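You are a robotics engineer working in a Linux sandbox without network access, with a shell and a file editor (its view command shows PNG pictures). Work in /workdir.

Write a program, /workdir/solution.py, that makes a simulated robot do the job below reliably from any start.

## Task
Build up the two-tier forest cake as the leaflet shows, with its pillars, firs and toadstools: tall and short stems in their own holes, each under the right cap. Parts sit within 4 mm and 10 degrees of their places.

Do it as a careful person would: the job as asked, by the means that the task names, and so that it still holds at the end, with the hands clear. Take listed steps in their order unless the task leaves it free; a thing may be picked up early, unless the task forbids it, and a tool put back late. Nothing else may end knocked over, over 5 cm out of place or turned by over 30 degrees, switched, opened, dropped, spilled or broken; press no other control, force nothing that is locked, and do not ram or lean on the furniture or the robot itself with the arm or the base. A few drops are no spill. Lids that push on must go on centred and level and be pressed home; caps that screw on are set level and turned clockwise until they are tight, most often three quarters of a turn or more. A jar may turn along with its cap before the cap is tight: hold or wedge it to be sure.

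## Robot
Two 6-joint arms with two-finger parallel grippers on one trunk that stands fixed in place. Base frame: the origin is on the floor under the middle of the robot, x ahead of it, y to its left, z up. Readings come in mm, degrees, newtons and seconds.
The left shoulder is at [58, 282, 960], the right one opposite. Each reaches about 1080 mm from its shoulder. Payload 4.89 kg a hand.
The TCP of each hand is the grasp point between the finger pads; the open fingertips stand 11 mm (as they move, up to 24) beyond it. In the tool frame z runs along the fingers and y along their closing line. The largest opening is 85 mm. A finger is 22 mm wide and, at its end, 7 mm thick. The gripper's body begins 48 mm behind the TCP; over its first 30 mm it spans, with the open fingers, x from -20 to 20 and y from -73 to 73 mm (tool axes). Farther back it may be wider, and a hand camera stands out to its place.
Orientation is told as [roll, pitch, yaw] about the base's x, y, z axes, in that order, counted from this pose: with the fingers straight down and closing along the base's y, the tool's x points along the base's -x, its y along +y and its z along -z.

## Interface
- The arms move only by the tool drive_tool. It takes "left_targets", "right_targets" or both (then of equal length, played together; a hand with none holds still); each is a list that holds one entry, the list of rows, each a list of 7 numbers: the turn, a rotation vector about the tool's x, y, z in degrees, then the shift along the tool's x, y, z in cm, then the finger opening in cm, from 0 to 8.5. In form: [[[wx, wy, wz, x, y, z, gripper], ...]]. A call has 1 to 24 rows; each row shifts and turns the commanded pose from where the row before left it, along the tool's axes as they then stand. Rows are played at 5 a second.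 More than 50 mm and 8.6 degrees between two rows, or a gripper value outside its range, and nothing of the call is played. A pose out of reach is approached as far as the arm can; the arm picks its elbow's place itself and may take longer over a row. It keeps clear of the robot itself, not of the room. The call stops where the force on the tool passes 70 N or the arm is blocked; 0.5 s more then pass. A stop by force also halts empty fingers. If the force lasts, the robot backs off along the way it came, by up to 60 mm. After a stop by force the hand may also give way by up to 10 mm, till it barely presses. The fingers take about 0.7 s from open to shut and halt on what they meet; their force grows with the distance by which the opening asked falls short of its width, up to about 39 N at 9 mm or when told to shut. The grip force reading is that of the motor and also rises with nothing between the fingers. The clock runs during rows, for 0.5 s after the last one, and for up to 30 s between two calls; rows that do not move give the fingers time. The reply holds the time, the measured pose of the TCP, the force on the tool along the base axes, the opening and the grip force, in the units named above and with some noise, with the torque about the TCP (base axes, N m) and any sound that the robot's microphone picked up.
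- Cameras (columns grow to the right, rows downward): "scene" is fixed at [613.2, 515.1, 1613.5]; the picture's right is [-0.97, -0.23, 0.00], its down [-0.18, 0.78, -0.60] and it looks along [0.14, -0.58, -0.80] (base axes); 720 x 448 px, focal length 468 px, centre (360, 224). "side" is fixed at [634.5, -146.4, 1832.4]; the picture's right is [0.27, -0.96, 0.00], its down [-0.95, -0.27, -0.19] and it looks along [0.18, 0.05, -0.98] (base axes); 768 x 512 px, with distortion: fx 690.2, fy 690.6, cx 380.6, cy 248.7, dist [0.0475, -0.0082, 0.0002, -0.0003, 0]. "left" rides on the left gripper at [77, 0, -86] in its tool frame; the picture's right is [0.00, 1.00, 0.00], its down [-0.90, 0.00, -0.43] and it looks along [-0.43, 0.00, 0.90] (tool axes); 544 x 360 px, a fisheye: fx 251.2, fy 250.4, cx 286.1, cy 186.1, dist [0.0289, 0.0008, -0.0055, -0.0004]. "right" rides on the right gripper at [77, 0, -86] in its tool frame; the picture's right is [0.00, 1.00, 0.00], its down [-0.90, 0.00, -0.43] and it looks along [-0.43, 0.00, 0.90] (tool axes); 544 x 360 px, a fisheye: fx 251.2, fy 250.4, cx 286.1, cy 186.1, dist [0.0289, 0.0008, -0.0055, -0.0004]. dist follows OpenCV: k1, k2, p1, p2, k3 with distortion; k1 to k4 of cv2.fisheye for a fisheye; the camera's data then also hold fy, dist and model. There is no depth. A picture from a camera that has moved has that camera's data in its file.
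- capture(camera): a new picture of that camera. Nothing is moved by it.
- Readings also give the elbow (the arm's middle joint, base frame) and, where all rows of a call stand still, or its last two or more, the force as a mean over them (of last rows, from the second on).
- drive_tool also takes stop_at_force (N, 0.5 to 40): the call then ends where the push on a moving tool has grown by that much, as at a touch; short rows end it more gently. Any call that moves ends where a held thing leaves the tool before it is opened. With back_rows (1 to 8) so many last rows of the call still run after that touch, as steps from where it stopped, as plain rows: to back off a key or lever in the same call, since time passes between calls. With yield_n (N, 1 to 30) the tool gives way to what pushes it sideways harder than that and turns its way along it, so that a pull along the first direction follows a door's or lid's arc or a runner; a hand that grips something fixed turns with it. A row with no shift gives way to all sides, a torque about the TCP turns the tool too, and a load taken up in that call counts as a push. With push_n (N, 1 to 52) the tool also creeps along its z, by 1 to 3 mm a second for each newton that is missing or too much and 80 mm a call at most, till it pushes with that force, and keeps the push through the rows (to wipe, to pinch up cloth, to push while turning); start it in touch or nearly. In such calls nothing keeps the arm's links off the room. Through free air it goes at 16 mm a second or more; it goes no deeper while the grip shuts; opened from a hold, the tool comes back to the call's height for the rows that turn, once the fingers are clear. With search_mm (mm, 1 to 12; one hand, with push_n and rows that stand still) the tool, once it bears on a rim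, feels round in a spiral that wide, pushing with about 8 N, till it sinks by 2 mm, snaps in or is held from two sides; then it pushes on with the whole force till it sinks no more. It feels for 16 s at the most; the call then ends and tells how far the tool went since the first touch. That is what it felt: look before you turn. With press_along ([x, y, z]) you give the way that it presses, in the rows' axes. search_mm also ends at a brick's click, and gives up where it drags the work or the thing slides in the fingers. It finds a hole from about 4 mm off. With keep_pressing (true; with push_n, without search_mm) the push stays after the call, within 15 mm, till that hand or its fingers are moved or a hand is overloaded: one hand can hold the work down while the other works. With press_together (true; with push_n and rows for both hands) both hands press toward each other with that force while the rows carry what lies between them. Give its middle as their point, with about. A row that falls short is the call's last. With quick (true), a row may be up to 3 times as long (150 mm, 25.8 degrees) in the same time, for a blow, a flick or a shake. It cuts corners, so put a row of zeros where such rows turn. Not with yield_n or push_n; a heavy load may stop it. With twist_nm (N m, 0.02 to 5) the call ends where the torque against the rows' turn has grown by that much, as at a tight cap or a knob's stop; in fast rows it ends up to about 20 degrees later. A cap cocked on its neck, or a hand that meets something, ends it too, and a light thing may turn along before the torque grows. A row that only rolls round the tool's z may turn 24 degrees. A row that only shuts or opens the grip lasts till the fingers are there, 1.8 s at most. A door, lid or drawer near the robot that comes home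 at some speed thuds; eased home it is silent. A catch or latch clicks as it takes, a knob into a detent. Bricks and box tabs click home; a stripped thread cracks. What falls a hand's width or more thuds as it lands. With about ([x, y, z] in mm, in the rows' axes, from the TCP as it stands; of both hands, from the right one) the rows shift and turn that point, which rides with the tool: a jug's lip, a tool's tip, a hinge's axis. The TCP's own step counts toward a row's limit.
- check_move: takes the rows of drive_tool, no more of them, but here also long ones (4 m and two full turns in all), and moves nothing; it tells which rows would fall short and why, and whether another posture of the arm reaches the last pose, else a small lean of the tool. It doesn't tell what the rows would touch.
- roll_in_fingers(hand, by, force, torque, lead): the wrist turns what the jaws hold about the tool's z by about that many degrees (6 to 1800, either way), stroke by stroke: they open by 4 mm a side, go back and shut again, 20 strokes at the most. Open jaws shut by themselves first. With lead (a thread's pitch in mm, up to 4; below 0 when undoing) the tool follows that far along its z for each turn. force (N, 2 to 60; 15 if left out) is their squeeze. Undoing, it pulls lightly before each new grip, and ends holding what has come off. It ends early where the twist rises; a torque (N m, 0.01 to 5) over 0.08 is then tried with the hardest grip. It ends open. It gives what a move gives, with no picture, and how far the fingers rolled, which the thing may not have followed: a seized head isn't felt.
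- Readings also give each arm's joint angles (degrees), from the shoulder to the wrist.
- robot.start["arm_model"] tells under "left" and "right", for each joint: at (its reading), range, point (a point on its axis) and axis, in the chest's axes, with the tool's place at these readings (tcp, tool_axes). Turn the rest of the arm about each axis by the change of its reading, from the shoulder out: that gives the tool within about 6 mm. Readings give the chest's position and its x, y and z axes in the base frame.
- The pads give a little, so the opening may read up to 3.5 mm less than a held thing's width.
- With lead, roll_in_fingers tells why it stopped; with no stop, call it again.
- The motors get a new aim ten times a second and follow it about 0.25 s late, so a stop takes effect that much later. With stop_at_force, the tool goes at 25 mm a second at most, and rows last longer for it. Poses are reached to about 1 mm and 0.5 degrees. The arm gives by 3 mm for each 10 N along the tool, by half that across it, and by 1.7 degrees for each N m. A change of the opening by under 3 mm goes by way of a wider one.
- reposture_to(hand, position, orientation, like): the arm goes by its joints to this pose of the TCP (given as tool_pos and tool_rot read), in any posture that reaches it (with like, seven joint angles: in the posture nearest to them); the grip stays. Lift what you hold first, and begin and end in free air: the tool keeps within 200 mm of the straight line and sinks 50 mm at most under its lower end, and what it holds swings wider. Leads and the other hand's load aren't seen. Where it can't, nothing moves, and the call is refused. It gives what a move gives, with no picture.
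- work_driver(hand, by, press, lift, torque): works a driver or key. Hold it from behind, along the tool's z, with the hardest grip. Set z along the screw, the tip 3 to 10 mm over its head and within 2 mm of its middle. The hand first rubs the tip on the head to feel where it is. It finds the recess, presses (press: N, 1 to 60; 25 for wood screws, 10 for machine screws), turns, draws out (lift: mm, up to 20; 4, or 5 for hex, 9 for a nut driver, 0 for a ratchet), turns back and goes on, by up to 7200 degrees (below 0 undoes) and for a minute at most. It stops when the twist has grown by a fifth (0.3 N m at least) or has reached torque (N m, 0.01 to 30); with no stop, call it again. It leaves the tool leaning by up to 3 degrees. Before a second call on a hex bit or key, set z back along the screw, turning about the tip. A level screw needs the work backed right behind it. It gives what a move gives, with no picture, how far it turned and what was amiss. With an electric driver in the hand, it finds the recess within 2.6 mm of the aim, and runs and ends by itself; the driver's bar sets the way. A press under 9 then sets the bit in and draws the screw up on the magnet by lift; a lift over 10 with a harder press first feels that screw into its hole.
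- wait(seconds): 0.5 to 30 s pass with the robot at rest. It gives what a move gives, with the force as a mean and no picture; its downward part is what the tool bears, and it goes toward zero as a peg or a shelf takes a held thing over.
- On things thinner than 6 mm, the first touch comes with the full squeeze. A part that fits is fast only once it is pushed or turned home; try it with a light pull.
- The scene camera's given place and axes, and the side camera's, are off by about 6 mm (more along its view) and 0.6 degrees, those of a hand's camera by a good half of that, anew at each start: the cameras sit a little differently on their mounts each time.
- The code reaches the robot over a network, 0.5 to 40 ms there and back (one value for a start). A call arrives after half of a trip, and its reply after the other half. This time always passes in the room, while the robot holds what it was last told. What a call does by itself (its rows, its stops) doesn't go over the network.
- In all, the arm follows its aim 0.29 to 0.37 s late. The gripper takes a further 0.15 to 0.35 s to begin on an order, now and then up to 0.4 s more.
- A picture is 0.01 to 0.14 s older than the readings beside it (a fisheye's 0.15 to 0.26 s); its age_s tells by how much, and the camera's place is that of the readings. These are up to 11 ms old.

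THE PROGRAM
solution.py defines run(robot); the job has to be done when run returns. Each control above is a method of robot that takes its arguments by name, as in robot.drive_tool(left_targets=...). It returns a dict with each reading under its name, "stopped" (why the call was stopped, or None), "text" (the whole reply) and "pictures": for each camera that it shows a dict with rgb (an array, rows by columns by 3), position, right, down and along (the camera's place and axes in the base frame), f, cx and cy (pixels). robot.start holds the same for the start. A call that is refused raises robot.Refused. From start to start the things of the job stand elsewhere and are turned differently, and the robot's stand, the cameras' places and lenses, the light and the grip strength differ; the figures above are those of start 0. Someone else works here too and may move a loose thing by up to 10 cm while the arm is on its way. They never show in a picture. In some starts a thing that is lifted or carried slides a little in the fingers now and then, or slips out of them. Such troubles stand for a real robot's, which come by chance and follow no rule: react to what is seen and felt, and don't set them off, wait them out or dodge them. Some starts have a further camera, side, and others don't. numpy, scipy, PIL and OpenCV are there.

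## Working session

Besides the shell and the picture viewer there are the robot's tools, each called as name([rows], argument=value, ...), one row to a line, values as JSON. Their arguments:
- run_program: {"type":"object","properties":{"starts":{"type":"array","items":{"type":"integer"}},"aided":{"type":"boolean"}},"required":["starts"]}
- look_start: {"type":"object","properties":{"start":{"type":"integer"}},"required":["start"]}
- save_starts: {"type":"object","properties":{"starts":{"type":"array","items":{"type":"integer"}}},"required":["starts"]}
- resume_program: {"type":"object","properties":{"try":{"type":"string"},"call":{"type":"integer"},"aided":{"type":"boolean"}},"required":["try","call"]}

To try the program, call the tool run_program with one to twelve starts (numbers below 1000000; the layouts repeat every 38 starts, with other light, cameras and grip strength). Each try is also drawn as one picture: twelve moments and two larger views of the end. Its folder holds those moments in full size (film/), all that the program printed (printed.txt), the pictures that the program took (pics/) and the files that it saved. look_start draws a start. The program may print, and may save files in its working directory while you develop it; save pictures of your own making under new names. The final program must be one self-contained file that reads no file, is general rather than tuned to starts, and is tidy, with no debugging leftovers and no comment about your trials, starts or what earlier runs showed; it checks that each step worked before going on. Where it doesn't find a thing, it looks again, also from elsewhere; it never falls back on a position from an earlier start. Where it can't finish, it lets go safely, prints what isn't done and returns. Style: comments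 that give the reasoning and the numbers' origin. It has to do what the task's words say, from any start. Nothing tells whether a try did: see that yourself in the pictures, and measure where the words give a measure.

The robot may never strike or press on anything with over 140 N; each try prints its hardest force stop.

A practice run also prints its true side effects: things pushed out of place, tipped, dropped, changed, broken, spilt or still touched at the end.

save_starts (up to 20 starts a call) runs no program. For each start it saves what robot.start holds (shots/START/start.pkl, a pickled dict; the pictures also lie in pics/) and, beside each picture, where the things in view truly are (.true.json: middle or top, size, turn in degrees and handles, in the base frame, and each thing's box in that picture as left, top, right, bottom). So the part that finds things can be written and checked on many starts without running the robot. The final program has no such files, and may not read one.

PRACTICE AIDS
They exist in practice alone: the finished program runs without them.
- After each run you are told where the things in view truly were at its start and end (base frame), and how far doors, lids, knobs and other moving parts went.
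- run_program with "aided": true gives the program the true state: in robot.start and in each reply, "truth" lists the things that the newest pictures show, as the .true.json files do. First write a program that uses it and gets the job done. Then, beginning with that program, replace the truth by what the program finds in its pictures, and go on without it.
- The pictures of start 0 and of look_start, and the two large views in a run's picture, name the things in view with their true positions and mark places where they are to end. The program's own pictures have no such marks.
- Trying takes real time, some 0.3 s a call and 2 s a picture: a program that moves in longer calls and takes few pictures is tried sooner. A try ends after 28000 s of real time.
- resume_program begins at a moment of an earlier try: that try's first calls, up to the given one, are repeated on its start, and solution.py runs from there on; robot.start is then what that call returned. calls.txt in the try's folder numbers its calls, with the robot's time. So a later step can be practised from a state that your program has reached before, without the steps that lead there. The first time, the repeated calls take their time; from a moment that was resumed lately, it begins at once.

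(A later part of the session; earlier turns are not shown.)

View /workdir/runs/036_start307/film.png

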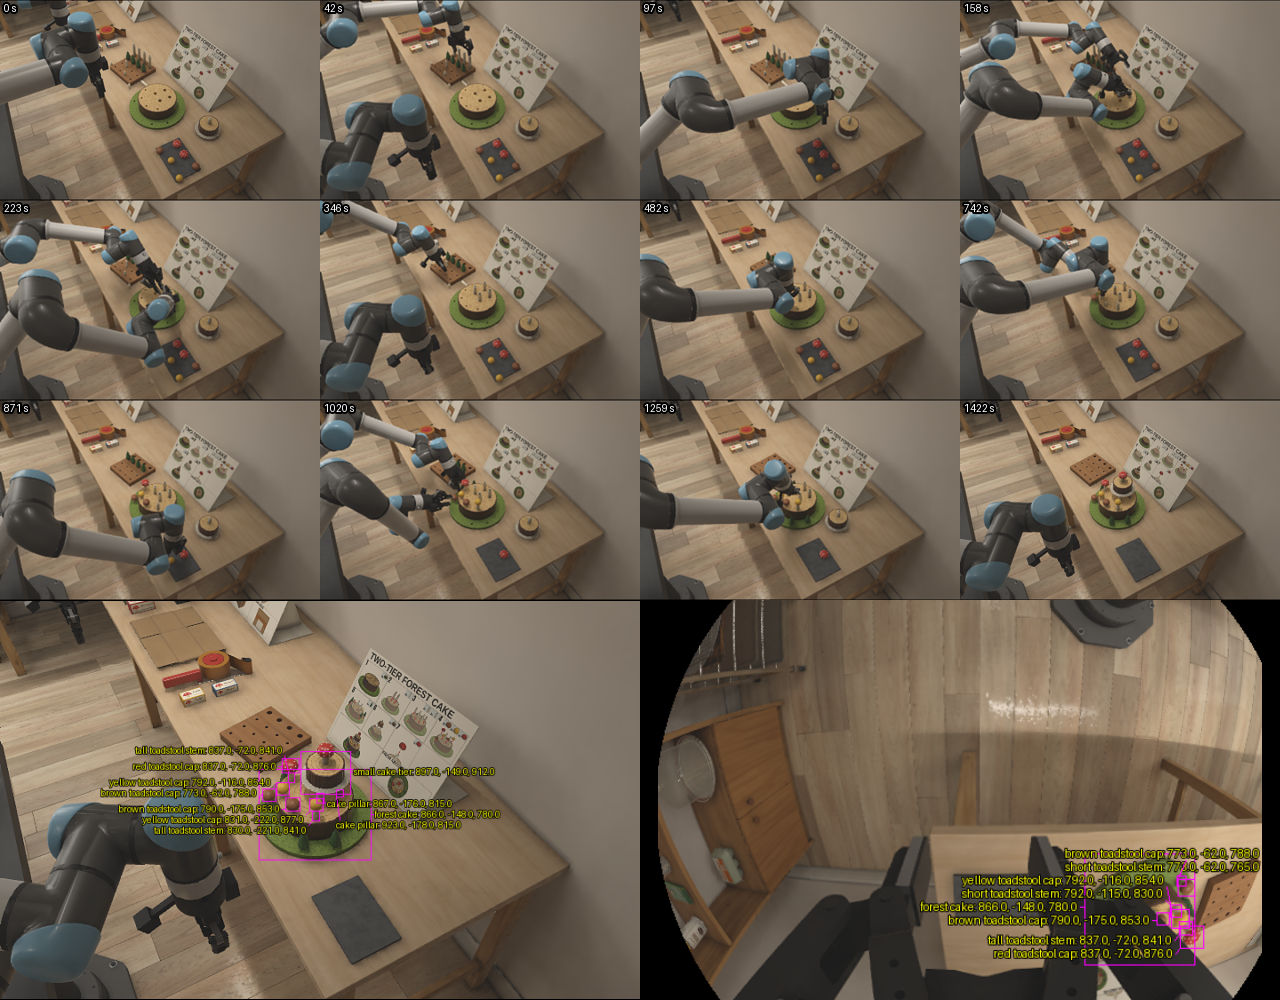

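run_program(starts=[317,318,319,320,321,322,323,324,325,327,332,333])

```text
start 317: the program ran to its end; ended at 1336 s after 894 calls; force stops 0; side effects: none; picture: runs/037_start317/film.png
truly, at the start (base frame, mm): forest cake middle [812.0, -105.0, 780.0], turned -89.0 degrees; cake pillar middle [915.0, 270.0, 801.0], turned -78.0 degrees; cake pillar middle [926.0, 221.0, 801.0], turned -78.0 degrees; cake pillar middle [936.0, 172.0, 801.0], turned -78.0 degrees; cake pillar middle [946.0, 124.0, 801.0], turned -78.0 degrees; small cake tier middle [912.0, -349.0, 791.0], turned -90.0 degrees; tall toadstool stem middle [828.0, 201.0, 788.0], turned -78.0 degrees; red toadstool cap middle [795.0, -357.0, 758.0], turned -108.0 degrees; short toadstool stem middle [756.0, 349.0, 761.0], turned 164.0 degrees; yellow toadstool cap middle [711.0, -397.0, 759.0], turned -108.0 degrees; short toadstool stem middle [716.0, 90.0, 761.0], turned 167.0 degrees; brown toadstool cap middle [742.0, -487.0, 758.0], turned -156.0 degrees; tall toadstool stem middle [848.0, 103.0, 788.0], turned -78.0 degrees; yellow toadstool cap middle [686.0, -471.0, 759.0], turned -77.0 degrees; short toadstool stem middle [789.0, 142.0, 777.0], turned -78.0 degrees; brown toadstool cap middle [730.0, -336.0, 758.0], turned -108.0 degrees
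truly, at the end (base frame, mm): forest cake middle [812.0, -105.0, 780.0], turned -89.0 degrees; cake pillar middle [814.0, -133.0, 815.0], turned -109.0 degrees; cake pillar middle [813.0, -78.0, 815.0], turned -133.0 degrees; cake pillar middle [870.0, -77.0, 815.0], turned -169.0 degrees; cake pillar middle [870.0, -133.0, 815.0], turned 180.0 degrees; small cake tier middle [842.0, -106.0, 912.0], turned -90.0 degrees; tall toadstool stem middle [778.0, -32.0, 841.0], turned -124.0 degrees; red toadstool cap middle [842.0, -106.0, 965.0], turned -122.0 degrees; short toadstool stem middle [713.0, -24.0, 765.0], turned 83.0 degrees; yellow toadstool cap middle [780.0, -179.0, 877.0], turned -62.0 degrees; short toadstool stem middle [736.0, -136.0, 830.0], turned 151.0 degrees; brown toadstool cap middle [713.0, -24.0, 788.0], turned -177.0 degrees; tall toadstool stem middle [780.0, -179.0, 841.0], turned -64.0 degrees; yellow toadstool cap middle [737.0, -76.0, 854.0], turned -102.0 degrees; short toadstool stem middle [737.0, -76.0, 830.0], turned -136.0 degrees; brown toadstool cap middle [736.0, -136.0, 853.0], turned -63.0 degrees
The cake is built.

start 318: the program ran to its end; ended at 1273 s after 890 calls; force stops 0; side effects: none; picture: runs/037_start318/film.png
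truly, at the start (base frame, mm): forest cake middle [813.0, -85.0, 780.0], turned -90.0 degrees; cake pillar middle [956.0, 265.0, 801.0], turned -94.0 degrees; cake pillar middle [953.0, 215.0, 801.0], turned -94.0 degrees; cake pillar middle [949.0, 166.0, 801.0], turned -94.0 degrees; cake pillar middle [946.0, 116.0, 801.0], turned -94.0 degrees; small cake tier middle [896.0, -353.0, 791.0], turned -5.0 degrees; tall toadstool stem middle [853.0, 223.0, 788.0], turned -94.0 degrees; red toadstool cap middle [768.0, -300.0, 758.0], turned -92.0 degrees; short toadstool stem middle [781.0, 345.0, 761.0], turned -84.0 degrees; yellow toadstool cap middle [698.0, -362.0, 759.0], turned -92.0 degrees; short toadstool stem middle [785.0, 92.0, 761.0], turned -164.0 degrees; brown toadstool cap middle [764.0, -428.0, 758.0], turned -92.0 degrees; tall toadstool stem middle [846.0, 123.0, 788.0], turned -94.0 degrees; yellow toadstool cap middle [712.0, -495.0, 751.0], turned 174.0 degrees; short toadstool stem middle [709.0, 198.0, 761.0], turned 2.0 degrees; brown toadstool cap middle [700.0, -298.0, 758.0], turned -92.0 degrees
truly, at the end (base frame, mm): forest cake middle [813.0, -85.0, 780.0], turned -90.0 degrees; cake pillar middle [870.0, -113.0, 815.0], turned -109.0 degrees; cake pillar middle [815.0, -57.0, 815.0], turned -131.0 degrees; cake pillar middle [870.0, -57.0, 815.0], turned -161.0 degrees; cake pillar middle [815.0, -113.0, 815.0], turned 168.0 degrees; small cake tier middle [844.0, -85.0, 912.0], turned 0.0 degrees; tall toadstool stem middle [779.0, -12.0, 841.0], turned -125.0 degrees; red toadstool cap middle [844.0, -85.0, 965.0], turned -115.0 degrees; short toadstool stem middle [737.0, -55.0, 830.0], turned 150.0 degrees; yellow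 toadstool cap middle [780.0, -159.0, 877.0], turned -45.0 degrees; short toadstool stem middle [737.0, -116.0, 830.0], turned -179.0 degrees; brown toadstool cap middle [715.0, -4.0, 788.0], turned -39.0 degrees; tall toadstool stem middle [780.0, -159.0, 841.0], turned -70.0 degrees; yellow toadstool cap middle [737.0, -55.0, 854.0], turned -111.0 degrees; short toadstool stem middle [715.0, -3.0, 765.0], turned 54.0 degrees; brown toadstool cap middle [737.0, -116.0, 853.0], turned -62.0 degrees
The cake is built.

start 319: the program ran to its end; ended at 1527 s after 999 calls; force stops 0; side effects: none; picture: runs/037_start319/film.png
truly, at the start (base frame, mm): forest cake middle [814.0, 20.0, 780.0], turned 8.0 degrees; cake pillar middle [911.0, 381.0, 801.0], turned -89.0 degrees; cake pillar middle [912.0, 331.0, 801.0], turned -89.0 degrees; cake pillar middle [912.0, 281.0, 801.0], turned -89.0 degrees; cake pillar middle [913.0, 231.0, 801.0], turned -89.0 degrees; small cake tier middle [870.0, -247.0, 791.0], turned -76.0 degrees; tall toadstool stem middle [812.0, 330.0, 788.0], turned -89.0 degrees; red toadstool cap middle [742.0, -254.0, 758.0], turned -99.0 degrees; short toadstool stem middle [708.0, 400.0, 761.0], turned -102.0 degrees; yellow toadstool cap middle [665.0, -307.0, 759.0], turned -99.0 degrees; short toadstool stem middle [763.0, 229.0, 777.0], turned -89.0 degrees; brown toadstool cap middle [722.0, -380.0, 758.0], turned -99.0 degrees; tall toadstool stem middle [813.0, 230.0, 788.0], turned -89.0 degrees; yellow toadstool cap middle [655.0, -370.0, 759.0], turned -99.0 degrees; short toadstool stem middle [708.0, 265.0, 747.0], turned -88.0 degrees; brown toadstool cap middle [637.0, -232.0, 756.0], turned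 -106.0 degrees
truly, at the end (base frame, mm): forest cake middle [779.0, 21.0, 780.0], turned 8.0 degrees; cake pillar middle [798.0, 83.0, 815.0], turned -90.0 degrees; cake pillar middle [806.0, 28.0, 815.0], turned -104.0 degrees; cake pillar middle [743.0, 75.0, 815.0], turned -89.0 degrees; cake pillar middle [752.0, 19.0, 815.0], turned -32.0 degrees; small cake tier middle [774.0, 52.0, 912.0], turned 9.0 degrees; tall toadstool stem middle [711.0, -22.0, 841.0], turned -171.0 degrees; red toadstool cap middle [712.0, -21.0, 876.0], turned -62.0 degrees; short toadstool stem middle [819.0, -48.0, 830.0], turned 18.0 degrees; yellow toadstool cap middle [760.0, -57.0, 854.0], turned -37.0 degrees; short toadstool stem middle [712.0, -88.0, 765.0], turned -90.0 degrees; brown toadstool cap middle [819.0, -48.0, 853.0], turned -136.0 degrees; tall toadstool stem middle [857.0, -1.0, 841.0], turned -119.0 degrees; yellow toadstool cap middle [857.0, -1.0, 877.0], turned 21.0 degrees; short toadstool stem middle [761.0, -57.0, 830.0], turned -35.0 degrees; brown toadstool cap middle [713.0, -88.0, 788.0], turned 147.0 degrees
The cake is built.

start 320: the program ran to its end; ended at 1301 s after 877 calls; force stops 0; side effects: none; picture: runs/037_start320/film.png
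truly, at the start (base frame, mm): forest cake middle [807.0, -87.0, 780.0], turned -85.0 degrees; cake pillar middle [898.0, 271.0, 801.0], turned -93.0 degrees; cake pillar middle [895.0, 221.0, 801.0], turned -93.0 degrees; cake pillar middle [893.0, 171.0, 801.0], turned -93.0 degrees; cake pillar middle [890.0, 121.0, 801.0], turned -93.0 degrees; small cake tier middle [853.0, -367.0, 791.0], turned -79.0 degrees; tall toadstool stem middle [795.0, 227.0, 788.0], turned -93.0 degrees; red toadstool cap middle [719.0, -309.0, 758.0], turned -87.0 degrees; short toadstool stem middle [718.0, 357.0, 761.0], turned -137.0 degrees; yellow toadstool cap middle [655.0, -377.0, 759.0], turned -87.0 degrees; short toadstool stem middle [740.0, 129.0, 777.0], turned -93.0 degrees; brown toadstool cap middle [726.0, -437.0, 758.0], turned -87.0 degrees; tall toadstool stem middle [790.0, 127.0, 788.0], turned -93.0 degrees; yellow toadstool cap middle [658.0, -441.0, 759.0], turned -87.0 degrees; short toadstool stem middle [743.0, 179.0, 777.0], turned -93.0 degrees; brown toadstool cap middle [651.0, -313.0, 758.0], turned -87.0 degrees
truly, at the end (base frame, mm): forest cake middle [807.0, -87.0, 780.0], turned -85.0 degrees; cake pillar middle [867.0, -111.0, 815.0], turned -108.0 degrees; cake pillar middle [863.0, -55.0, 815.0], turned -100.0 degrees; cake pillar middle [807.0, -59.0, 815.0], turned -130.0 degrees; cake pillar middle [811.0, -116.0, 815.0], turned 169.0 degrees; small cake tier middle [837.0, -85.0, 912.0], turned -86.0 degrees; tall toadstool stem middle [768.0, -16.0, 841.0], turned -123.0 degrees; red toadstool cap middle [768.0, -15.0, 876.0], turned -28.0 degrees; short toadstool stem middle [703.0, -13.0, 765.0], turned 87.0 degrees; yellow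 toadstool cap middle [730.0, -62.0, 854.0], turned -96.0 degrees; short toadstool stem middle [735.0, -123.0, 830.0], turned -100.0 degrees; brown toadstool cap middle [704.0, -13.0, 788.0], turned 139.0 degrees; tall toadstool stem middle [780.0, -164.0, 841.0], turned -77.0 degrees; yellow toadstool cap middle [780.0, -164.0, 877.0], turned -28.0 degrees; short toadstool stem middle [730.0, -62.0, 830.0], turned -138.0 degrees; brown toadstool cap middle [735.0, -124.0, 853.0], turned -96.0 degrees
The cake is built.

start 321: the program ran to its end; ended at 1456 s after 944 calls; force stops 0; side effects: none; picture: runs/037_start321/film.png
truly, at the start (base frame, mm): forest cake middle [837.0, 2.0, 780.0], turned -87.0 degrees; cake pillar middle [924.0, 413.0, 801.0], turned -86.0 degrees; cake pillar middle [928.0, 364.0, 801.0], turned -86.0 degrees; cake pillar middle [931.0, 314.0, 801.0], turned -86.0 degrees; cake pillar middle [934.0, 264.0, 801.0], turned -86.0 degrees; small cake tier middle [941.0, -283.0, 791.0], turned -96.0 degrees; tall toadstool stem middle [828.0, 357.0, 788.0], turned -86.0 degrees; red toadstool cap middle [800.0, -242.0, 758.0], turned -98.0 degrees; short toadstool stem middle [742.0, 367.0, 761.0], turned -148.0 degrees; yellow toadstool cap middle [724.0, -296.0, 759.0], turned -98.0 degrees; short toadstool stem middle [777.0, 199.0, 747.0], turned -166.0 degrees; brown toadstool cap middle [783.0, -369.0, 758.0], turned -98.0 degrees; tall toadstool stem middle [834.0, 257.0, 788.0], turned -86.0 degrees; yellow toadstool cap middle [715.0, -360.0, 759.0], turned -98.0 degrees; short toadstool stem middle [781.0, 304.0, 777.0], turned -86.0 degrees; brown toadstool cap middle [706.0, -228.0, 758.0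], turned 168.0 degrees
truly, at the end (base frame, mm): forest cake middle [837.0, 2.0, 780.0], turned -87.0 degrees; cake pillar middle [897.0, -22.0, 815.0], turned -86.0 degrees; cake pillar middle [841.0, -26.0, 815.0], turned -86.0 degrees; cake pillar middle [838.0, 31.0, 815.0], turned -123.0 degrees; cake pillar middle [893.0, 33.0, 815.0], turned -162.0 degrees; small cake tier middle [867.0, 4.0, 912.0], turned -87.0 degrees; tall toadstool stem middle [800.0, 74.0, 841.0], turned -124.0 degrees; red toadstool cap middle [800.0, 74.0, 876.0], turned -98.0 degrees; short toadstool stem middle [735.0, 79.0, 765.0], turned -12.0 degrees; yellow toadstool cap middle [809.0, -73.0, 877.0], turned -46.0 degrees; short toadstool stem middle [764.0, -33.0, 830.0], turned 32.0 degrees; brown toadstool cap middle [763.0, -33.0, 853.0], turned -37.0 degrees; tall toadstool stem middle [809.0, -73.0, 841.0], turned -78.0 degrees; yellow toadstool cap middle [761.0, 29.0, 854.0], turned 45.0 degrees; short toadstool stem middle [761.0, 29.0, 830.0], turned -123.0 degrees; brown toadstool cap middle [735.0, 79.0, 788.0], turned 159.0 degrees
Trouble: a short is no longer where it was
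The cake is built.

start 322: the program ran to its end; ended at 1282 s after 881 calls; force stops 0; side effects: none; picture: runs/037_start322/film.png
truly, at the start (base frame, mm): forest cake middle [785.0, -74.0, 780.0], turned -86.0 degrees; cake pillar middle [941.0, 292.0, 801.0], turned -92.0 degrees; cake pillar middle [939.0, 242.0, 801.0], turned -92.0 degrees; cake pillar middle [938.0, 192.0, 801.0], turned -92.0 degrees; cake pillar middle [936.0, 142.0, 801.0], turned -92.0 degrees; small cake tier middle [914.0, -338.0, 791.0], turned -82.0 degrees; tall toadstool stem middle [839.0, 245.0, 788.0], turned -92.0 degrees; red toadstool cap middle [741.0, -347.0, 758.0], turned -83.0 degrees; short toadstool stem middle [758.0, 376.0, 761.0], turned -18.0 degrees; yellow toadstool cap middle [681.0, -418.0, 759.0], turned -83.0 degrees; short toadstool stem middle [786.0, 147.0, 777.0], turned -92.0 degrees; brown toadstool cap middle [776.0, -467.0, 758.0], turned 162.0 degrees; tall toadstool stem middle [836.0, 145.0, 788.0], turned -92.0 degrees; yellow toadstool cap middle [688.0, -482.0, 759.0], turned -83.0 degrees; short toadstool stem middle [788.0, 197.0, 777.0], turned -92.0 degrees; brown toadstool cap middle [704.0, -268.0, 750.0], turned 5.0 degrees
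truly, at the end (base frame, mm): forest cake middle [785.0, -74.0, 780.0], turned -86.0 degrees; cake pillar middle [845.0, -98.0, 815.0], turned -142.0 degrees; cake pillar middle [841.0, -43.0, 815.0], turned -92.0 degrees; cake pillar middle [785.0, -46.0, 815.0], turned -121.0 degrees; cake pillar middle [789.0, -102.0, 816.0], turned 178.0 degrees; small cake tier middle [815.0, -73.0, 912.0], turned -86.0 degrees; tall toadstool stem middle [748.0, -2.0, 841.0], turned -129.0 degrees; red toadstool cap middle [748.0, -3.0, 876.0], turned -22.0 degrees; short toadstool stem middle [681.0, 1.0, 765.0], turned -27.0 degrees; yellow toadstool cap middle [757.0, -149.0, 877.0], turned -45.0 degrees; short toadstool stem middle [712.0, -109.0, 830.0], turned -98.0 degrees; brown toadstool cap middle [681.0, 0.0, 788.0], turned -52.0 degrees; tall toadstool stem middle [758.0, -150.0, 841.0], turned -69.0 degrees; yellow toadstool cap middle [709.0, -49.0, 854.0], turned -113.0 degrees; short toadstool stem middle [709.0, -49.0, 830.0], turned -127.0 degrees; brown toadstool cap middle [713.0, -109.0, 853.0], turned -47.0 degrees
The cake is built.

start 323: the program ran to its end; ended at 1367 s after 864 calls; force stops 0; side effects: none; picture: runs/037_start323/film.png
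truly, at the start (base frame, mm): forest cake middle [826.0, -122.0, 780.0], turned 4.0 degrees; cake pillar middle [888.0, 237.0, 801.0], turned -91.0 degrees; cake pillar middle [887.0, 187.0, 801.0], turned -91.0 degrees; cake pillar middle [886.0, 137.0, 801.0], turned -91.0 degrees; cake pillar middle [886.0, 87.0, 801.0], turned -91.0 degrees; small cake tier middle [926.0, -434.0, 791.0], turned -170.0 degrees; tall toadstool stem middle [787.0, 188.0, 788.0], turned -91.0 degrees; red toadstool cap middle [758.0, -372.0, 758.0], turned -37.0 degrees; short toadstool stem middle [757.0, 290.0, 761.0], turned -7.0 degrees; yellow toadstool cap middle [693.0, -448.0, 759.0], turned -90.0 degrees; short toadstool stem middle [680.0, 100.0, 747.0], turned 85.0 degrees; brown toadstool cap middle [762.0, -512.0, 758.0], turned -90.0 degrees; tall toadstool stem middle [786.0, 88.0, 788.0], turned -91.0 degrees; yellow toadstool cap middle [686.0, -498.0, 759.0], turned 21.0 degrees; short toadstool stem middle [700.0, 166.0, 761.0], turned 129.0 degrees; brown toadstool cap middle [676.0, -394.0, 758.0], turned 89.0 degrees
truly, at the end (base frame, mm): forest cake middle [826.0, -122.0, 780.0], turned 4.0 degrees; cake pillar middle [850.0, -62.0, 815.0], turned -106.0 degrees; cake pillar middle [794.0, -67.0, 815.0], turned -98.0 degrees; cake pillar middle [798.0, -122.0, 815.0], turned -82.0 degrees; cake pillar middle [854.0, -118.0, 815.0], turned -83.0 degrees; small cake tier middle [825.0, -91.0, 912.0], turned -176.0 degrees; tall toadstool stem middle [755.0, -160.0, 841.0], turned -60.0 degrees; red toadstool cap middle [756.0, -160.0, 876.0], turned -7.0 degrees; short toadstool stem middle [802.0, -199.0, 830.0], turned -166.0 degrees; yellow toadstool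 cap middle [801.0, -199.0, 854.0], turned -38.0 degrees; short toadstool stem middle [751.0, -226.0, 765.0], turned -23.0 degrees; brown toadstool cap middle [750.0, -225.0, 788.0], turned 53.0 degrees; tall toadstool stem middle [902.0, -150.0, 841.0], turned -46.0 degrees; yellow toadstool cap middle [901.0, -150.0, 877.0], turned 110.0 degrees; short toadstool stem middle [863.0, -194.0, 830.0], turned 92.0 degrees; brown toadstool cap middle [863.0, -194.0, 853.0], turned 157.0 degrees
The cake is built.

start 324: the program ran to its end; ended at 1406 s after 947 calls; force stops 0; side effects: none; picture: runs/037_start324/film.png
truly, at the start (base frame, mm): forest cake middle [795.0, -36.0, 780.0], turned -89.0 degrees; cake pillar middle [884.0, 318.0, 801.0], turned -87.0 degrees; cake pillar middle [886.0, 269.0, 801.0], turned -87.0 degrees; cake pillar middle [889.0, 219.0, 801.0], turned -87.0 degrees; cake pillar middle [891.0, 169.0, 801.0], turned -87.0 degrees; small cake tier middle [1001.0, -313.0, 791.0], turned -14.0 degrees; tall toadstool stem middle [787.0, 264.0, 788.0], turned -87.0 degrees; red toadstool cap middle [845.0, -288.0, 758.0], turned -55.0 degrees; short toadstool stem middle [746.0, 385.0, 761.0], turned -46.0 degrees; yellow toadstool cap middle [774.0, -372.0, 759.0], turned -85.0 degrees; short toadstool stem middle [741.0, 162.0, 777.0], turned -87.0 degrees; brown toadstool cap middle [847.0, -430.0, 758.0], turned -85.0 degrees; tall toadstool stem middle [791.0, 164.0, 788.0], turned -87.0 degrees; yellow toadstool cap middle [795.0, -464.0, 759.0], turned 2.0 degrees; short toadstool stem middle [739.0, 212.0, 777.0], turned -87.0 degrees; brown toadstool cap middle [769.0, -308.0, 758.0], turned -85.0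 degrees
truly, at the end (base frame, mm): forest cake middle [795.0, -36.0, 780.0], turned -89.0 degrees; cake pillar middle [854.0, -63.0, 815.0], turned -101.0 degrees; cake pillar middle [852.0, -7.0, 815.0], turned -87.0 degrees; cake pillar middle [797.0, -8.0, 815.0], turned -117.0 degrees; cake pillar middle [798.0, -63.0, 815.0], turned 175.0 degrees; small cake tier middle [824.0, -35.0, 912.0], turned 1.0 degrees; tall toadstool stem middle [761.0, 38.0, 841.0], turned -155.0 degrees; red toadstool cap middle [761.0, 38.0, 876.0], turned 162.0 degrees; short toadstool stem middle [696.0, 45.0, 765.0], turned -151.0 degrees; yellow toadstool cap middle [765.0, -110.0, 877.0], turned -78.0 degrees; short toadstool stem middle [721.0, -67.0, 830.0], turned -117.0 degrees; brown toadstool cap middle [721.0, -66.0, 853.0], turned -108.0 degrees; tall toadstool stem middle [764.0, -110.0, 841.0], turned 160.0 degrees; yellow toadstool cap middle [720.0, -7.0, 854.0], turned 2.0 degrees; short toadstool stem middle [720.0, -7.0, 830.0], turned -131.0 degrees; brown toadstool cap middle [697.0, 45.0, 788.0], turned -102.0 degrees
The cake is built.

start 325: the program ran to its end; ended at 1328 s after 908 calls; force stops 0; side effects: none; picture: runs/037_start325/film.png
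truly, at the start (base frame, mm): forest cake middle [810.0, -93.0, 780.0], turned -91.0 degrees; cake pillar middle [889.0, 335.0, 801.0], turned -80.0 degrees; cake pillar middle [897.0, 286.0, 801.0], turned -80.0 degrees; cake pillar middle [906.0, 237.0, 801.0], turned -80.0 degrees; cake pillar middle [915.0, 187.0, 801.0], turned -80.0 degrees; small cake tier middle [901.0, -356.0, 791.0], turned -123.0 degrees; tall toadstool stem middle [799.0, 268.0, 788.0], turned -80.0 degrees; red toadstool cap middle [732.0, -316.0, 758.0], turned -80.0 degrees; short toadstool stem middle [703.0, 310.0, 761.0], turned -44.0 degrees; yellow toadstool cap middle [677.0, -391.0, 759.0], turned -80.0 degrees; short toadstool stem middle [780.0, 92.0, 761.0], turned 0.0 degrees; brown toadstool cap middle [755.0, -442.0, 758.0], turned -80.0 degrees; tall toadstool stem middle [816.0, 170.0, 788.0], turned -80.0 degrees; yellow toadstool cap middle [689.0, -454.0, 759.0], turned -80.0 degrees; short toadstool stem middle [758.0, 210.0, 777.0], turned -80.0 degrees; brown toadstool cap middle [665.0, -328.0, 758.0], turned -80.0 degrees
truly, at the end (base frame, mm): forest cake middle [810.0, -93.0, 780.0], turned -91.0 degrees; cake pillar middle [868.0, -122.0, 815.0], turned -110.0 degrees; cake pillar middle [868.0, -66.0, 815.0], turned -102.0 degrees; cake pillar middle [812.0, -65.0, 815.0], turned -125.0 degrees; cake pillar middle [812.0, -121.0, 815.0], turned 168.0 degrees; small cake tier middle [839.0, -94.0, 912.0], turned -91.0 degrees; tall toadstool stem middle [778.0, -18.0, 841.0], turned -146.0 degrees; red toadstool cap middle [839.0, -93.0, 965.0], turned -107.0 degrees; short toadstool stem middle [734.0, -122.0, 830.0], turned 54.0 degrees; yellow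 toadstool cap middle [736.0, -61.0, 854.0], turned -79.0 degrees; short toadstool stem middle [713.0, -8.0, 765.0], turned 38.0 degrees; brown toadstool cap middle [712.0, -8.0, 788.0], turned -25.0 degrees; tall toadstool stem middle [775.0, -165.0, 841.0], turned -72.0 degrees; yellow toadstool cap middle [775.0, -165.0, 877.0], turned -28.0 degrees; short toadstool stem middle [735.0, -61.0, 830.0], turned -49.0 degrees; brown toadstool cap middle [734.0, -122.0, 853.0], turned -33.0 degrees
Trouble: a tier is no longer where it was
The cake is built.

start 327: the program ran to its end; ended at 1601 s after 1011 calls; force stops 0; side effects: none; picture: runs/037_start327/film.png
truly, at the start (base frame, mm): forest cake middle [824.0, -94.0, 780.0], turned 4.0 degrees; cake pillar middle [931.0, 269.0, 801.0], turned -86.0 degrees; cake pillar middle [934.0, 219.0, 801.0], turned -86.0 degrees; cake pillar middle [937.0, 169.0, 801.0], turned -86.0 degrees; cake pillar middle [940.0, 119.0, 801.0], turned -86.0 degrees; small cake tier middle [957.0, -372.0, 791.0], turned -79.0 degrees; tall toadstool stem middle [834.0, 213.0, 788.0], turned -86.0 degrees; red toadstool cap middle [729.0, -310.0, 758.0], turned -71.0 degrees; short toadstool stem middle [762.0, 355.0, 761.0], turned 30.0 degrees; yellow toadstool cap middle [686.0, -393.0, 759.0], turned -71.0 degrees; short toadstool stem middle [790.0, 110.0, 777.0], turned -86.0 degrees; brown toadstool cap middle [771.0, -431.0, 758.0], turned -71.0 degrees; tall toadstool stem middle [840.0, 113.0, 788.0], turned -86.0 degrees; yellow toadstool cap middle [726.0, -472.0, 759.0], turned 12.0 degrees; short toadstool stem middle [710.0, 183.0, 761.0], turned -95.0 degrees; brown toadstool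 cap middle [665.0, -332.0, 758.0], turned -71.0 degrees
truly, at the end (base frame, mm): forest cake middle [789.0, -93.0, 780.0], turned 6.0 degrees; cake pillar middle [756.0, -38.0, 815.0], turned -114.0 degrees; cake pillar middle [811.0, -32.0, 815.0], turned -70.0 degrees; cake pillar middle [816.0, -89.0, 815.0], turned -107.0 degrees; cake pillar middle [762.0, -94.0, 815.0], turned -139.0 degrees; small cake tier middle [786.0, -64.0, 912.0], turned -86.0 degrees; tall toadstool stem middle [720.0, -133.0, 841.0], turned -78.0 degrees; red toadstool cap middle [786.0, -64.0, 965.0], turned -11.0 degrees; short toadstool stem middle [767.0, -171.0, 830.0], turned 62.0 degrees; yellow toadstool cap middle [867.0, -118.0, 877.0], turned 34.0 degrees; short toadstool stem middle [828.0, -165.0, 830.0], turned -93.0 degrees; brown toadstool cap middle [717.0, -199.0, 788.0], turned 51.0 degrees; tall toadstool stem middle [867.0, -119.0, 841.0], turned -40.0 degrees; yellow toadstool cap middle [768.0, -171.0, 854.0], turned -8.0 degrees; short toadstool stem middle [717.0, -199.0, 765.0], turned -118.0 degrees; brown toadstool cap middle [828.0, -164.0, 853.0], turned -1.0 degrees
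Trouble: no grip has room for a tall
The cake is built.

start 332: the program ran to its end; ended at 1394 s after 928 calls; force stops 0; side effects: none; picture: runs/037_start332/film.png
truly, at the start (base frame, mm): forest cake middle [895.0, -54.0, 780.0], turned -88.0 degrees; cake pillar middle [987.0, 322.0, 801.0], turned -92.0 degrees; cake pillar middle [986.0, 272.0, 801.0], turned -92.0 degrees; cake pillar middle [984.0, 222.0, 801.0], turned -92.0 degrees; cake pillar middle [983.0, 172.0, 801.0], turned -92.0 degrees; small cake tier middle [949.0, -317.0, 791.0], turned -124.0 degrees; tall toadstool stem middle [886.0, 275.0, 788.0], turned -92.0 degrees; red toadstool cap middle [807.0, -284.0, 758.0], turned -104.0 degrees; short toadstool stem middle [769.0, 384.0, 761.0], turned 24.0 degrees; yellow toadstool cap middle [725.0, -329.0, 759.0], turned -104.0 degrees; short toadstool stem middle [833.0, 176.0, 777.0], turned -92.0 degrees; brown toadstool cap middle [775.0, -408.0, 758.0], turned -104.0 degrees; tall toadstool stem middle [888.0, 138.0, 772.0], turned 132.0 degrees; yellow toadstool cap middle [702.0, -432.0, 756.0], turned -177.0 degrees; short toadstool stem middle [754.0, 198.0, 761.0], turned -66.0 degrees; brown toadstool cap middle [741.0, -267.0, 758.0], turned -104.0 degrees
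truly, at the end (base frame, mm): forest cake middle [895.0, -54.0, 780.0], turned -88.0 degrees; cake pillar middle [897.0, -81.0, 815.0], turned -115.0 degrees; cake pillar middle [896.0, -27.0, 815.0], turned -106.0 degrees; cake pillar middle [951.0, -24.0, 815.0], turned -152.0 degrees; cake pillar middle [953.0, -80.0, 815.0], turned -159.0 degrees; small cake tier middle [925.0, -53.0, 912.0], turned -88.0 degrees; tall toadstool stem middle [859.0, 19.0, 841.0], turned -106.0 degrees; red toadstool cap middle [925.0, -53.0, 965.0], turned -127.0 degrees; short toadstool stem middle [821.0, -87.0, 830.0], turned -99.0 degrees; yellow toadstool cap middle [818.0, -26.0, 854.0], turned 1.0 degrees; short toadstool stem middle [819.0, -26.0, 830.0], turned -122.0 degrees; brown toadstool cap middle [795.0, 25.0, 788.0], turned -150.0 degrees; tall toadstool stem middle [864.0, -129.0, 841.0], turned 139.0 degrees; yellow toadstool cap middle [865.0, -129.0, 877.0], turned -102.0 degrees; short toadstool stem middle [794.0, 25.0, 765.0], turned -9.0 degrees; brown toadstool cap middle [822.0, -87.0, 853.0], turned -52.0 degrees
The cake is built.

start 333: the program ran to its end; ended at 1328 s after 909 calls; force stops 0; side effects: none; picture: runs/037_start333/film.png
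truly, at the start (base frame, mm): forest cake middle [810.0, -96.0, 780.0], turned -90.0 degrees; cake pillar middle [943.0, 256.0, 801.0], turned -106.0 degrees; cake pillar middle [930.0, 208.0, 801.0], turned -106.0 degrees; cake pillar middle [916.0, 159.0, 801.0], turned -106.0 degrees; cake pillar middle [902.0, 111.0, 801.0], turned -106.0 degrees; small cake tier middle [933.0, -338.0, 791.0], turned -90.0 degrees; tall toadstool stem middle [833.0, 235.0, 788.0], turned -106.0 degrees; red toadstool cap middle [798.0, -332.0, 758.0], turned -100.0 degrees; short toadstool stem middle [772.0, 369.0, 761.0], turned -151.0 degrees; yellow toadstool cap middle [720.0, -383.0, 759.0], turned -100.0 degrees; short toadstool stem middle [708.0, 177.0, 747.0], turned -107.0 degrees; brown toadstool cap middle [765.0, -451.0, 758.0], turned -90.0 degrees; tall toadstool stem middle [806.0, 139.0, 788.0], turned -106.0 degrees; yellow toadstool cap middle [709.0, -446.0, 759.0], turned -100.0 degrees; short toadstool stem middle [772.0, 200.0, 777.0], turned -106.0 degrees; brown toadstool cap middle [731.0, -320.0, 758.0], turned -100.0 degrees
truly, at the end (base frame, mm): forest cake middle [810.0, -96.0, 780.0], turned -90.0 degrees; cake pillar middle [812.0, -124.0, 815.0], turned -128.0 degrees; cake pillar middle [812.0, -68.0, 815.0], turned -151.0 degrees; cake pillar middle [868.0, -68.0, 815.0], turned 171.0 degrees; cake pillar middle [868.0, -123.0, 815.0], turned -114.0 degrees; small cake tier middle [839.0, -95.0, 912.0], turned -90.0 degrees; tall toadstool stem middle [777.0, -21.0, 841.0], turned -128.0 degrees; red toadstool cap middle [777.0, -21.0, 876.0], turned -49.0 degrees; short toadstool stem middle [712.0, -13.0, 765.0], turned 119.0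 degrees; yellow toadstool cap middle [736.0, -66.0, 854.0], turned -152.0 degrees; short toadstool stem middle [735.0, -126.0, 830.0], turned 159.0 degrees; brown toadstool cap middle [712.0, -13.0, 788.0], turned -7.0 degrees; tall toadstool stem middle [777.0, -170.0, 841.0], turned -75.0 degrees; yellow toadstool cap middle [777.0, -170.0, 877.0], turned -99.0 degrees; short toadstool stem middle [735.0, -65.0, 830.0], turned -151.0 degrees; brown toadstool cap middle [735.0, -125.0, 853.0], turned -94.0 degrees
Trouble: a red is no longer where it was
The cake is built.
```

run_program(starts=[336,337,341,334])

```text
start 336: the program ran to its end; ended at 1303 s after 893 calls; force stops 0; side effects: none; picture: runs/038_start336/film.png
truly, at the start (base frame, mm): forest cake middle [824.0, -71.0, 780.0], turned -92.0 degrees; cake pillar middle [938.0, 283.0, 801.0], turned -89.0 degrees; cake pillar middle [939.0, 234.0, 801.0], turned -89.0 degrees; cake pillar middle [940.0, 184.0, 801.0], turned -89.0 degrees; cake pillar middle [941.0, 134.0, 801.0], turned -89.0 degrees; small cake tier middle [979.0, -346.0, 791.0], turned -83.0 degrees; tall toadstool stem middle [839.0, 232.0, 788.0], turned -89.0 degrees; red toadstool cap middle [793.0, -366.0, 758.0], turned -105.0 degrees; short toadstool stem middle [743.0, 357.0, 761.0], turned -8.0 degrees; yellow toadstool cap middle [711.0, -410.0, 759.0], turned -105.0 degrees; short toadstool stem middle [791.0, 131.0, 777.0], turned -89.0 degrees; brown toadstool cap middle [760.0, -489.0, 758.0], turned -105.0 degrees; tall toadstool stem middle [841.0, 132.0, 788.0], turned -89.0 degrees; yellow toadstool cap middle [695.0, -472.0, 759.0], turned -105.0 degrees; short toadstool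 stem middle [733.0, 200.0, 747.0], turned 80.0 degrees; brown toadstool cap middle [688.0, -337.0, 755.0], turned 97.0 degrees
truly, at the end (base frame, mm): forest cake middle [824.0, -71.0, 780.0], turned -92.0 degrees; cake pillar middle [882.0, -101.0, 815.0], turned -119.0 degrees; cake pillar middle [883.0, -45.0, 815.0], turned -89.0 degrees; cake pillar middle [827.0, -42.0, 815.0], turned -111.0 degrees; cake pillar middle [825.0, -99.0, 815.0], turned 174.0 degrees; small cake tier middle [853.0, -71.0, 912.0], turned -92.0 degrees; tall toadstool stem middle [793.0, 4.0, 841.0], turned -142.0 degrees; red toadstool cap middle [854.0, -72.0, 965.0], turned -68.0 degrees; short toadstool stem middle [730.0, 15.0, 765.0], turned -111.0 degrees; yellow toadstool cap middle [750.0, -37.0, 854.0], turned -127.0 degrees; short toadstool stem middle [750.0, -37.0, 830.0], turned -119.0 degrees; brown toadstool cap middle [749.0, -99.0, 853.0], turned -45.0 degrees; tall toadstool stem middle [790.0, -144.0, 841.0], turned -66.0 degrees; yellow toadstool cap middle [790.0, -145.0, 877.0], turned -112.0 degrees; short toadstool stem middle [748.0, -99.0, 830.0], turned 35.0 degrees; brown toadstool cap middle [730.0, 14.0, 788.0], turned -114.0 degrees
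The cake is built.

start 337: the program ran to its end; ended at 1291 s after 863 calls; force stops 0; side effects: none; picture: runs/038_start337/film.png
truly, at the start (base frame, mm): forest cake middle [813.0, -77.0, 780.0], turned -88.0 degrees; cake pillar middle [894.0, 313.0, 801.0], turned -89.0 degrees; cake pillar middle [895.0, 263.0, 801.0], turned -89.0 degrees; cake pillar middle [895.0, 213.0, 801.0], turned -89.0 degrees; cake pillar middle [896.0, 163.0, 801.0], turned -89.0 degrees; small cake tier middle [894.0, -386.0, 791.0], turned -86.0 degrees; tall toadstool stem middle [795.0, 261.0, 788.0], turned -89.0 degrees; red toadstool cap middle [757.0, -276.0, 758.0], turned -114.0 degrees; short toadstool stem middle [685.0, 319.0, 761.0], turned -60.0 degrees; yellow toadstool cap middle [696.0, -365.0, 759.0], turned -94.0 degrees; short toadstool stem middle [746.0, 160.0, 777.0], turned -89.0 degrees; brown toadstool cap middle [780.0, -461.0, 758.0], turned 81.0 degrees; tall toadstool stem middle [796.0, 161.0, 788.0], turned -89.0 degrees; yellow toadstool cap middle [704.0, -502.0, 751.0], turned -170.0 degrees; short toadstool stem middle [745.0, 210.0, 777.0], turned -89.0 degrees; brown toadstool cap middle [665.0, -294.0, 757.0], turned 72.0 degrees
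truly, at the end (base frame, mm): forest cake middle [813.0, -77.0, 780.0], turned -88.0 degrees; cake pillar middle [872.0, -103.0, 815.0], turned -134.0 degrees; cake pillar middle [870.0, -47.0, 815.0], turned -88.0 degrees; cake pillar middle [814.0, -49.0, 815.0], turned -118.0 degrees; cake pillar middle [816.0, -105.0, 815.0], turned -179.0 degrees; small cake tier middle [843.0, -77.0, 912.0], turned -88.0 degrees; tall toadstool stem middle [777.0, -5.0, 841.0], turned -150.0 degrees; red toadstool cap middle [777.0, -5.0, 876.0], turned -85.0 degrees; short toadstool stem middle [712.0, 1.0, 765.0], turned -173.0 degrees; yellow toadstool cap middle [738.0, -49.0, 854.0], turned -131.0 degrees; short toadstool stem middle [739.0, -110.0, 830.0], turned -119.0 degrees; brown toadstool cap middle [739.0, -109.0, 853.0], turned 88.0 degrees; tall toadstool stem middle [784.0, -152.0, 841.0], turned -74.0 degrees; yellow toadstool cap middle [784.0, -152.0, 877.0], turned -118.0 degrees; short toadstool stem middle [737.0, -49.0, 830.0], turned -134.0 degrees; brown toadstool cap middle [713.0, 1.0, 788.0], turned -135.0 degrees
Trouble: a red is no longer where it was
The cake is built.

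start 341: the program ran to its end; ended at 1480 s after 958 calls; force stops 0; side effects: none; picture: runs/038_start341/film.png
truly, at the start (base frame, mm): forest cake middle [852.0, -35.0, 780.0], turned -171.0 degrees; cake pillar middle [922.0, 330.0, 801.0], turned -89.0 degrees; cake pillar middle [922.0, 280.0, 801.0], turned -89.0 degrees; cake pillar middle [923.0, 230.0, 801.0], turned -89.0 degrees; cake pillar middle [923.0, 180.0, 801.0], turned -89.0 degrees; small cake tier middle [895.0, -326.0, 791.0], turned 80.0 degrees; tall toadstool stem middle [822.0, 279.0, 788.0], turned -89.0 degrees; red toadstool cap middle [757.0, -256.0, 758.0], turned -90.0 degrees; short toadstool stem middle [772.0, 328.0, 777.0], turned -89.0 degrees; yellow toadstool cap middle [689.0, -320.0, 759.0], turned -90.0 degrees; short toadstool stem middle [773.0, 178.0, 777.0], turned -89.0 degrees; brown toadstool cap middle [757.0, -384.0, 758.0], turned -90.0 degrees; tall toadstool stem middle [823.0, 179.0, 788.0], turned -89.0 degrees; yellow toadstool cap middle [791.0, -455.0, 751.0], turned 57.0 degrees; short toadstool stem middle [705.0, 249.0, 761.0], turned 17.0 degrees; brown toadstool cap middle [689.0, -256.0, 758.0], turned -90.0 degrees
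truly, at the end (base frame, mm): forest cake middle [817.0, -36.0, 780.0], turned -171.0 degrees; cake pillar middle [798.0, -97.0, 815.0], turned -127.0 degrees; cake pillar middle [854.0, -88.0, 815.0], turned -119.0 degrees; cake pillar middle [790.0, -42.0, 815.0], turned -82.0 degrees; cake pillar middle [845.0, -33.0, 815.0], turned -100.0 degrees; small cake tier middle [823.0, -66.0, 912.0], turned 99.0 degrees; tall toadstool stem middle [739.0, -15.0, 841.0], turned -120.0 degrees; red toadstool cap middle [885.0, 9.0, 876.0], turned -75.0 degrees; short toadstool stem middle [835.0, 43.0, 830.0], turned -68.0 degrees; yellow toadstool cap middle [836.0, 43.0, 854.0], turned 14.0 degrees; short toadstool stem middle [776.0, 34.0, 830.0], turned -89.0 degrees; brown toadstool cap middle [776.0, 35.0, 853.0], turned 30.0 degrees; tall toadstool stem middle [885.0, 8.0, 841.0], turned -149.0 degrees; yellow toadstool cap middle [740.0, -14.0, 877.0], turned 118.0 degrees; short toadstool stem middle [883.0, 75.0, 765.0], turned 85.0 degrees; brown toadstool cap middle [883.0, 75.0, 788.0], turned -98.0 degrees
The cake is built.

start 334: the program ran to its end; ended at 1347 s after 887 calls; force stops 0; side effects: none; picture: runs/038_start334/film.png
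truly, at the start (base frame, mm): forest cake middle [873.0, -128.0, 780.0], turned -93.0 degrees; cake pillar middle [948.0, 230.0, 801.0], turned -90.0 degrees; cake pillar middle [948.0, 180.0, 801.0], turned -90.0 degrees; cake pillar middle [948.0, 130.0, 801.0], turned -90.0 degrees; cake pillar middle [948.0, 80.0, 801.0], turned -90.0 degrees; small cake tier middle [949.0, -393.0, 791.0], turned 35.0 degrees; tall toadstool stem middle [848.0, 180.0, 788.0], turned -90.0 degrees; red toadstool cap middle [794.0, -338.0, 758.0], turned -90.0 degrees; short toadstool stem middle [781.0, 278.0, 761.0], turned 70.0 degrees; yellow toadstool cap middle [726.0, -402.0, 759.0], turned -90.0 degrees; short toadstool stem middle [798.0, 80.0, 777.0], turned -90.0 degrees; brown toadstool cap middle [794.0, -466.0, 758.0], turned -90.0 degrees; tall toadstool stem middle [848.0, 80.0, 788.0], turned -90.0 degrees; yellow toadstool cap middle [829.0, -544.0, 751.0], turned -81.0 degrees; short toadstool stem middle [764.0, 155.0, 761.0], turned 135.0 degrees; brown toadstool cap middle [726.0, -338.0, 758.0], turned -90.0 degrees
truly, at the end (base frame, mm): forest cake middle [873.0, -128.0, 780.0], turned -93.0 degrees; cake pillar middle [877.0, -100.0, 815.0], turned -135.0 degrees; cake pillar middle [874.0, -156.0, 815.0], turned -158.0 degrees; cake pillar middle [932.0, -102.0, 815.0], turned -120.0 degrees; cake pillar middle [930.0, -159.0, 815.0], turned -135.0 degrees; small cake tier middle [903.0, -130.0, 912.0], turned -3.0 degrees; tall toadstool stem middle [843.0, -53.0, 841.0], turned -120.0 degrees; red toadstool cap middle [903.0, -130.0, 965.0], turned -127.0 degrees; short toadstool stem middle [778.0, -42.0, 765.0], turned -57.0 degrees;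 yellow toadstool cap middle [837.0, -201.0, 877.0], turned -105.0 degrees; short toadstool stem middle [797.0, -155.0, 830.0], turned -85.0 degrees; brown toadstool cap middle [777.0, -42.0, 788.0], turned -15.0 degrees; tall toadstool stem middle [837.0, -201.0, 841.0], turned -83.0 degrees; yellow toadstool cap middle [799.0, -93.0, 854.0], turned -74.0 degrees; short toadstool stem middle [799.0, -94.0, 830.0], turned -127.0 degrees; brown toadstool cap middle [797.0, -155.0, 853.0], turned -128.0 degrees
The cake is built.
```

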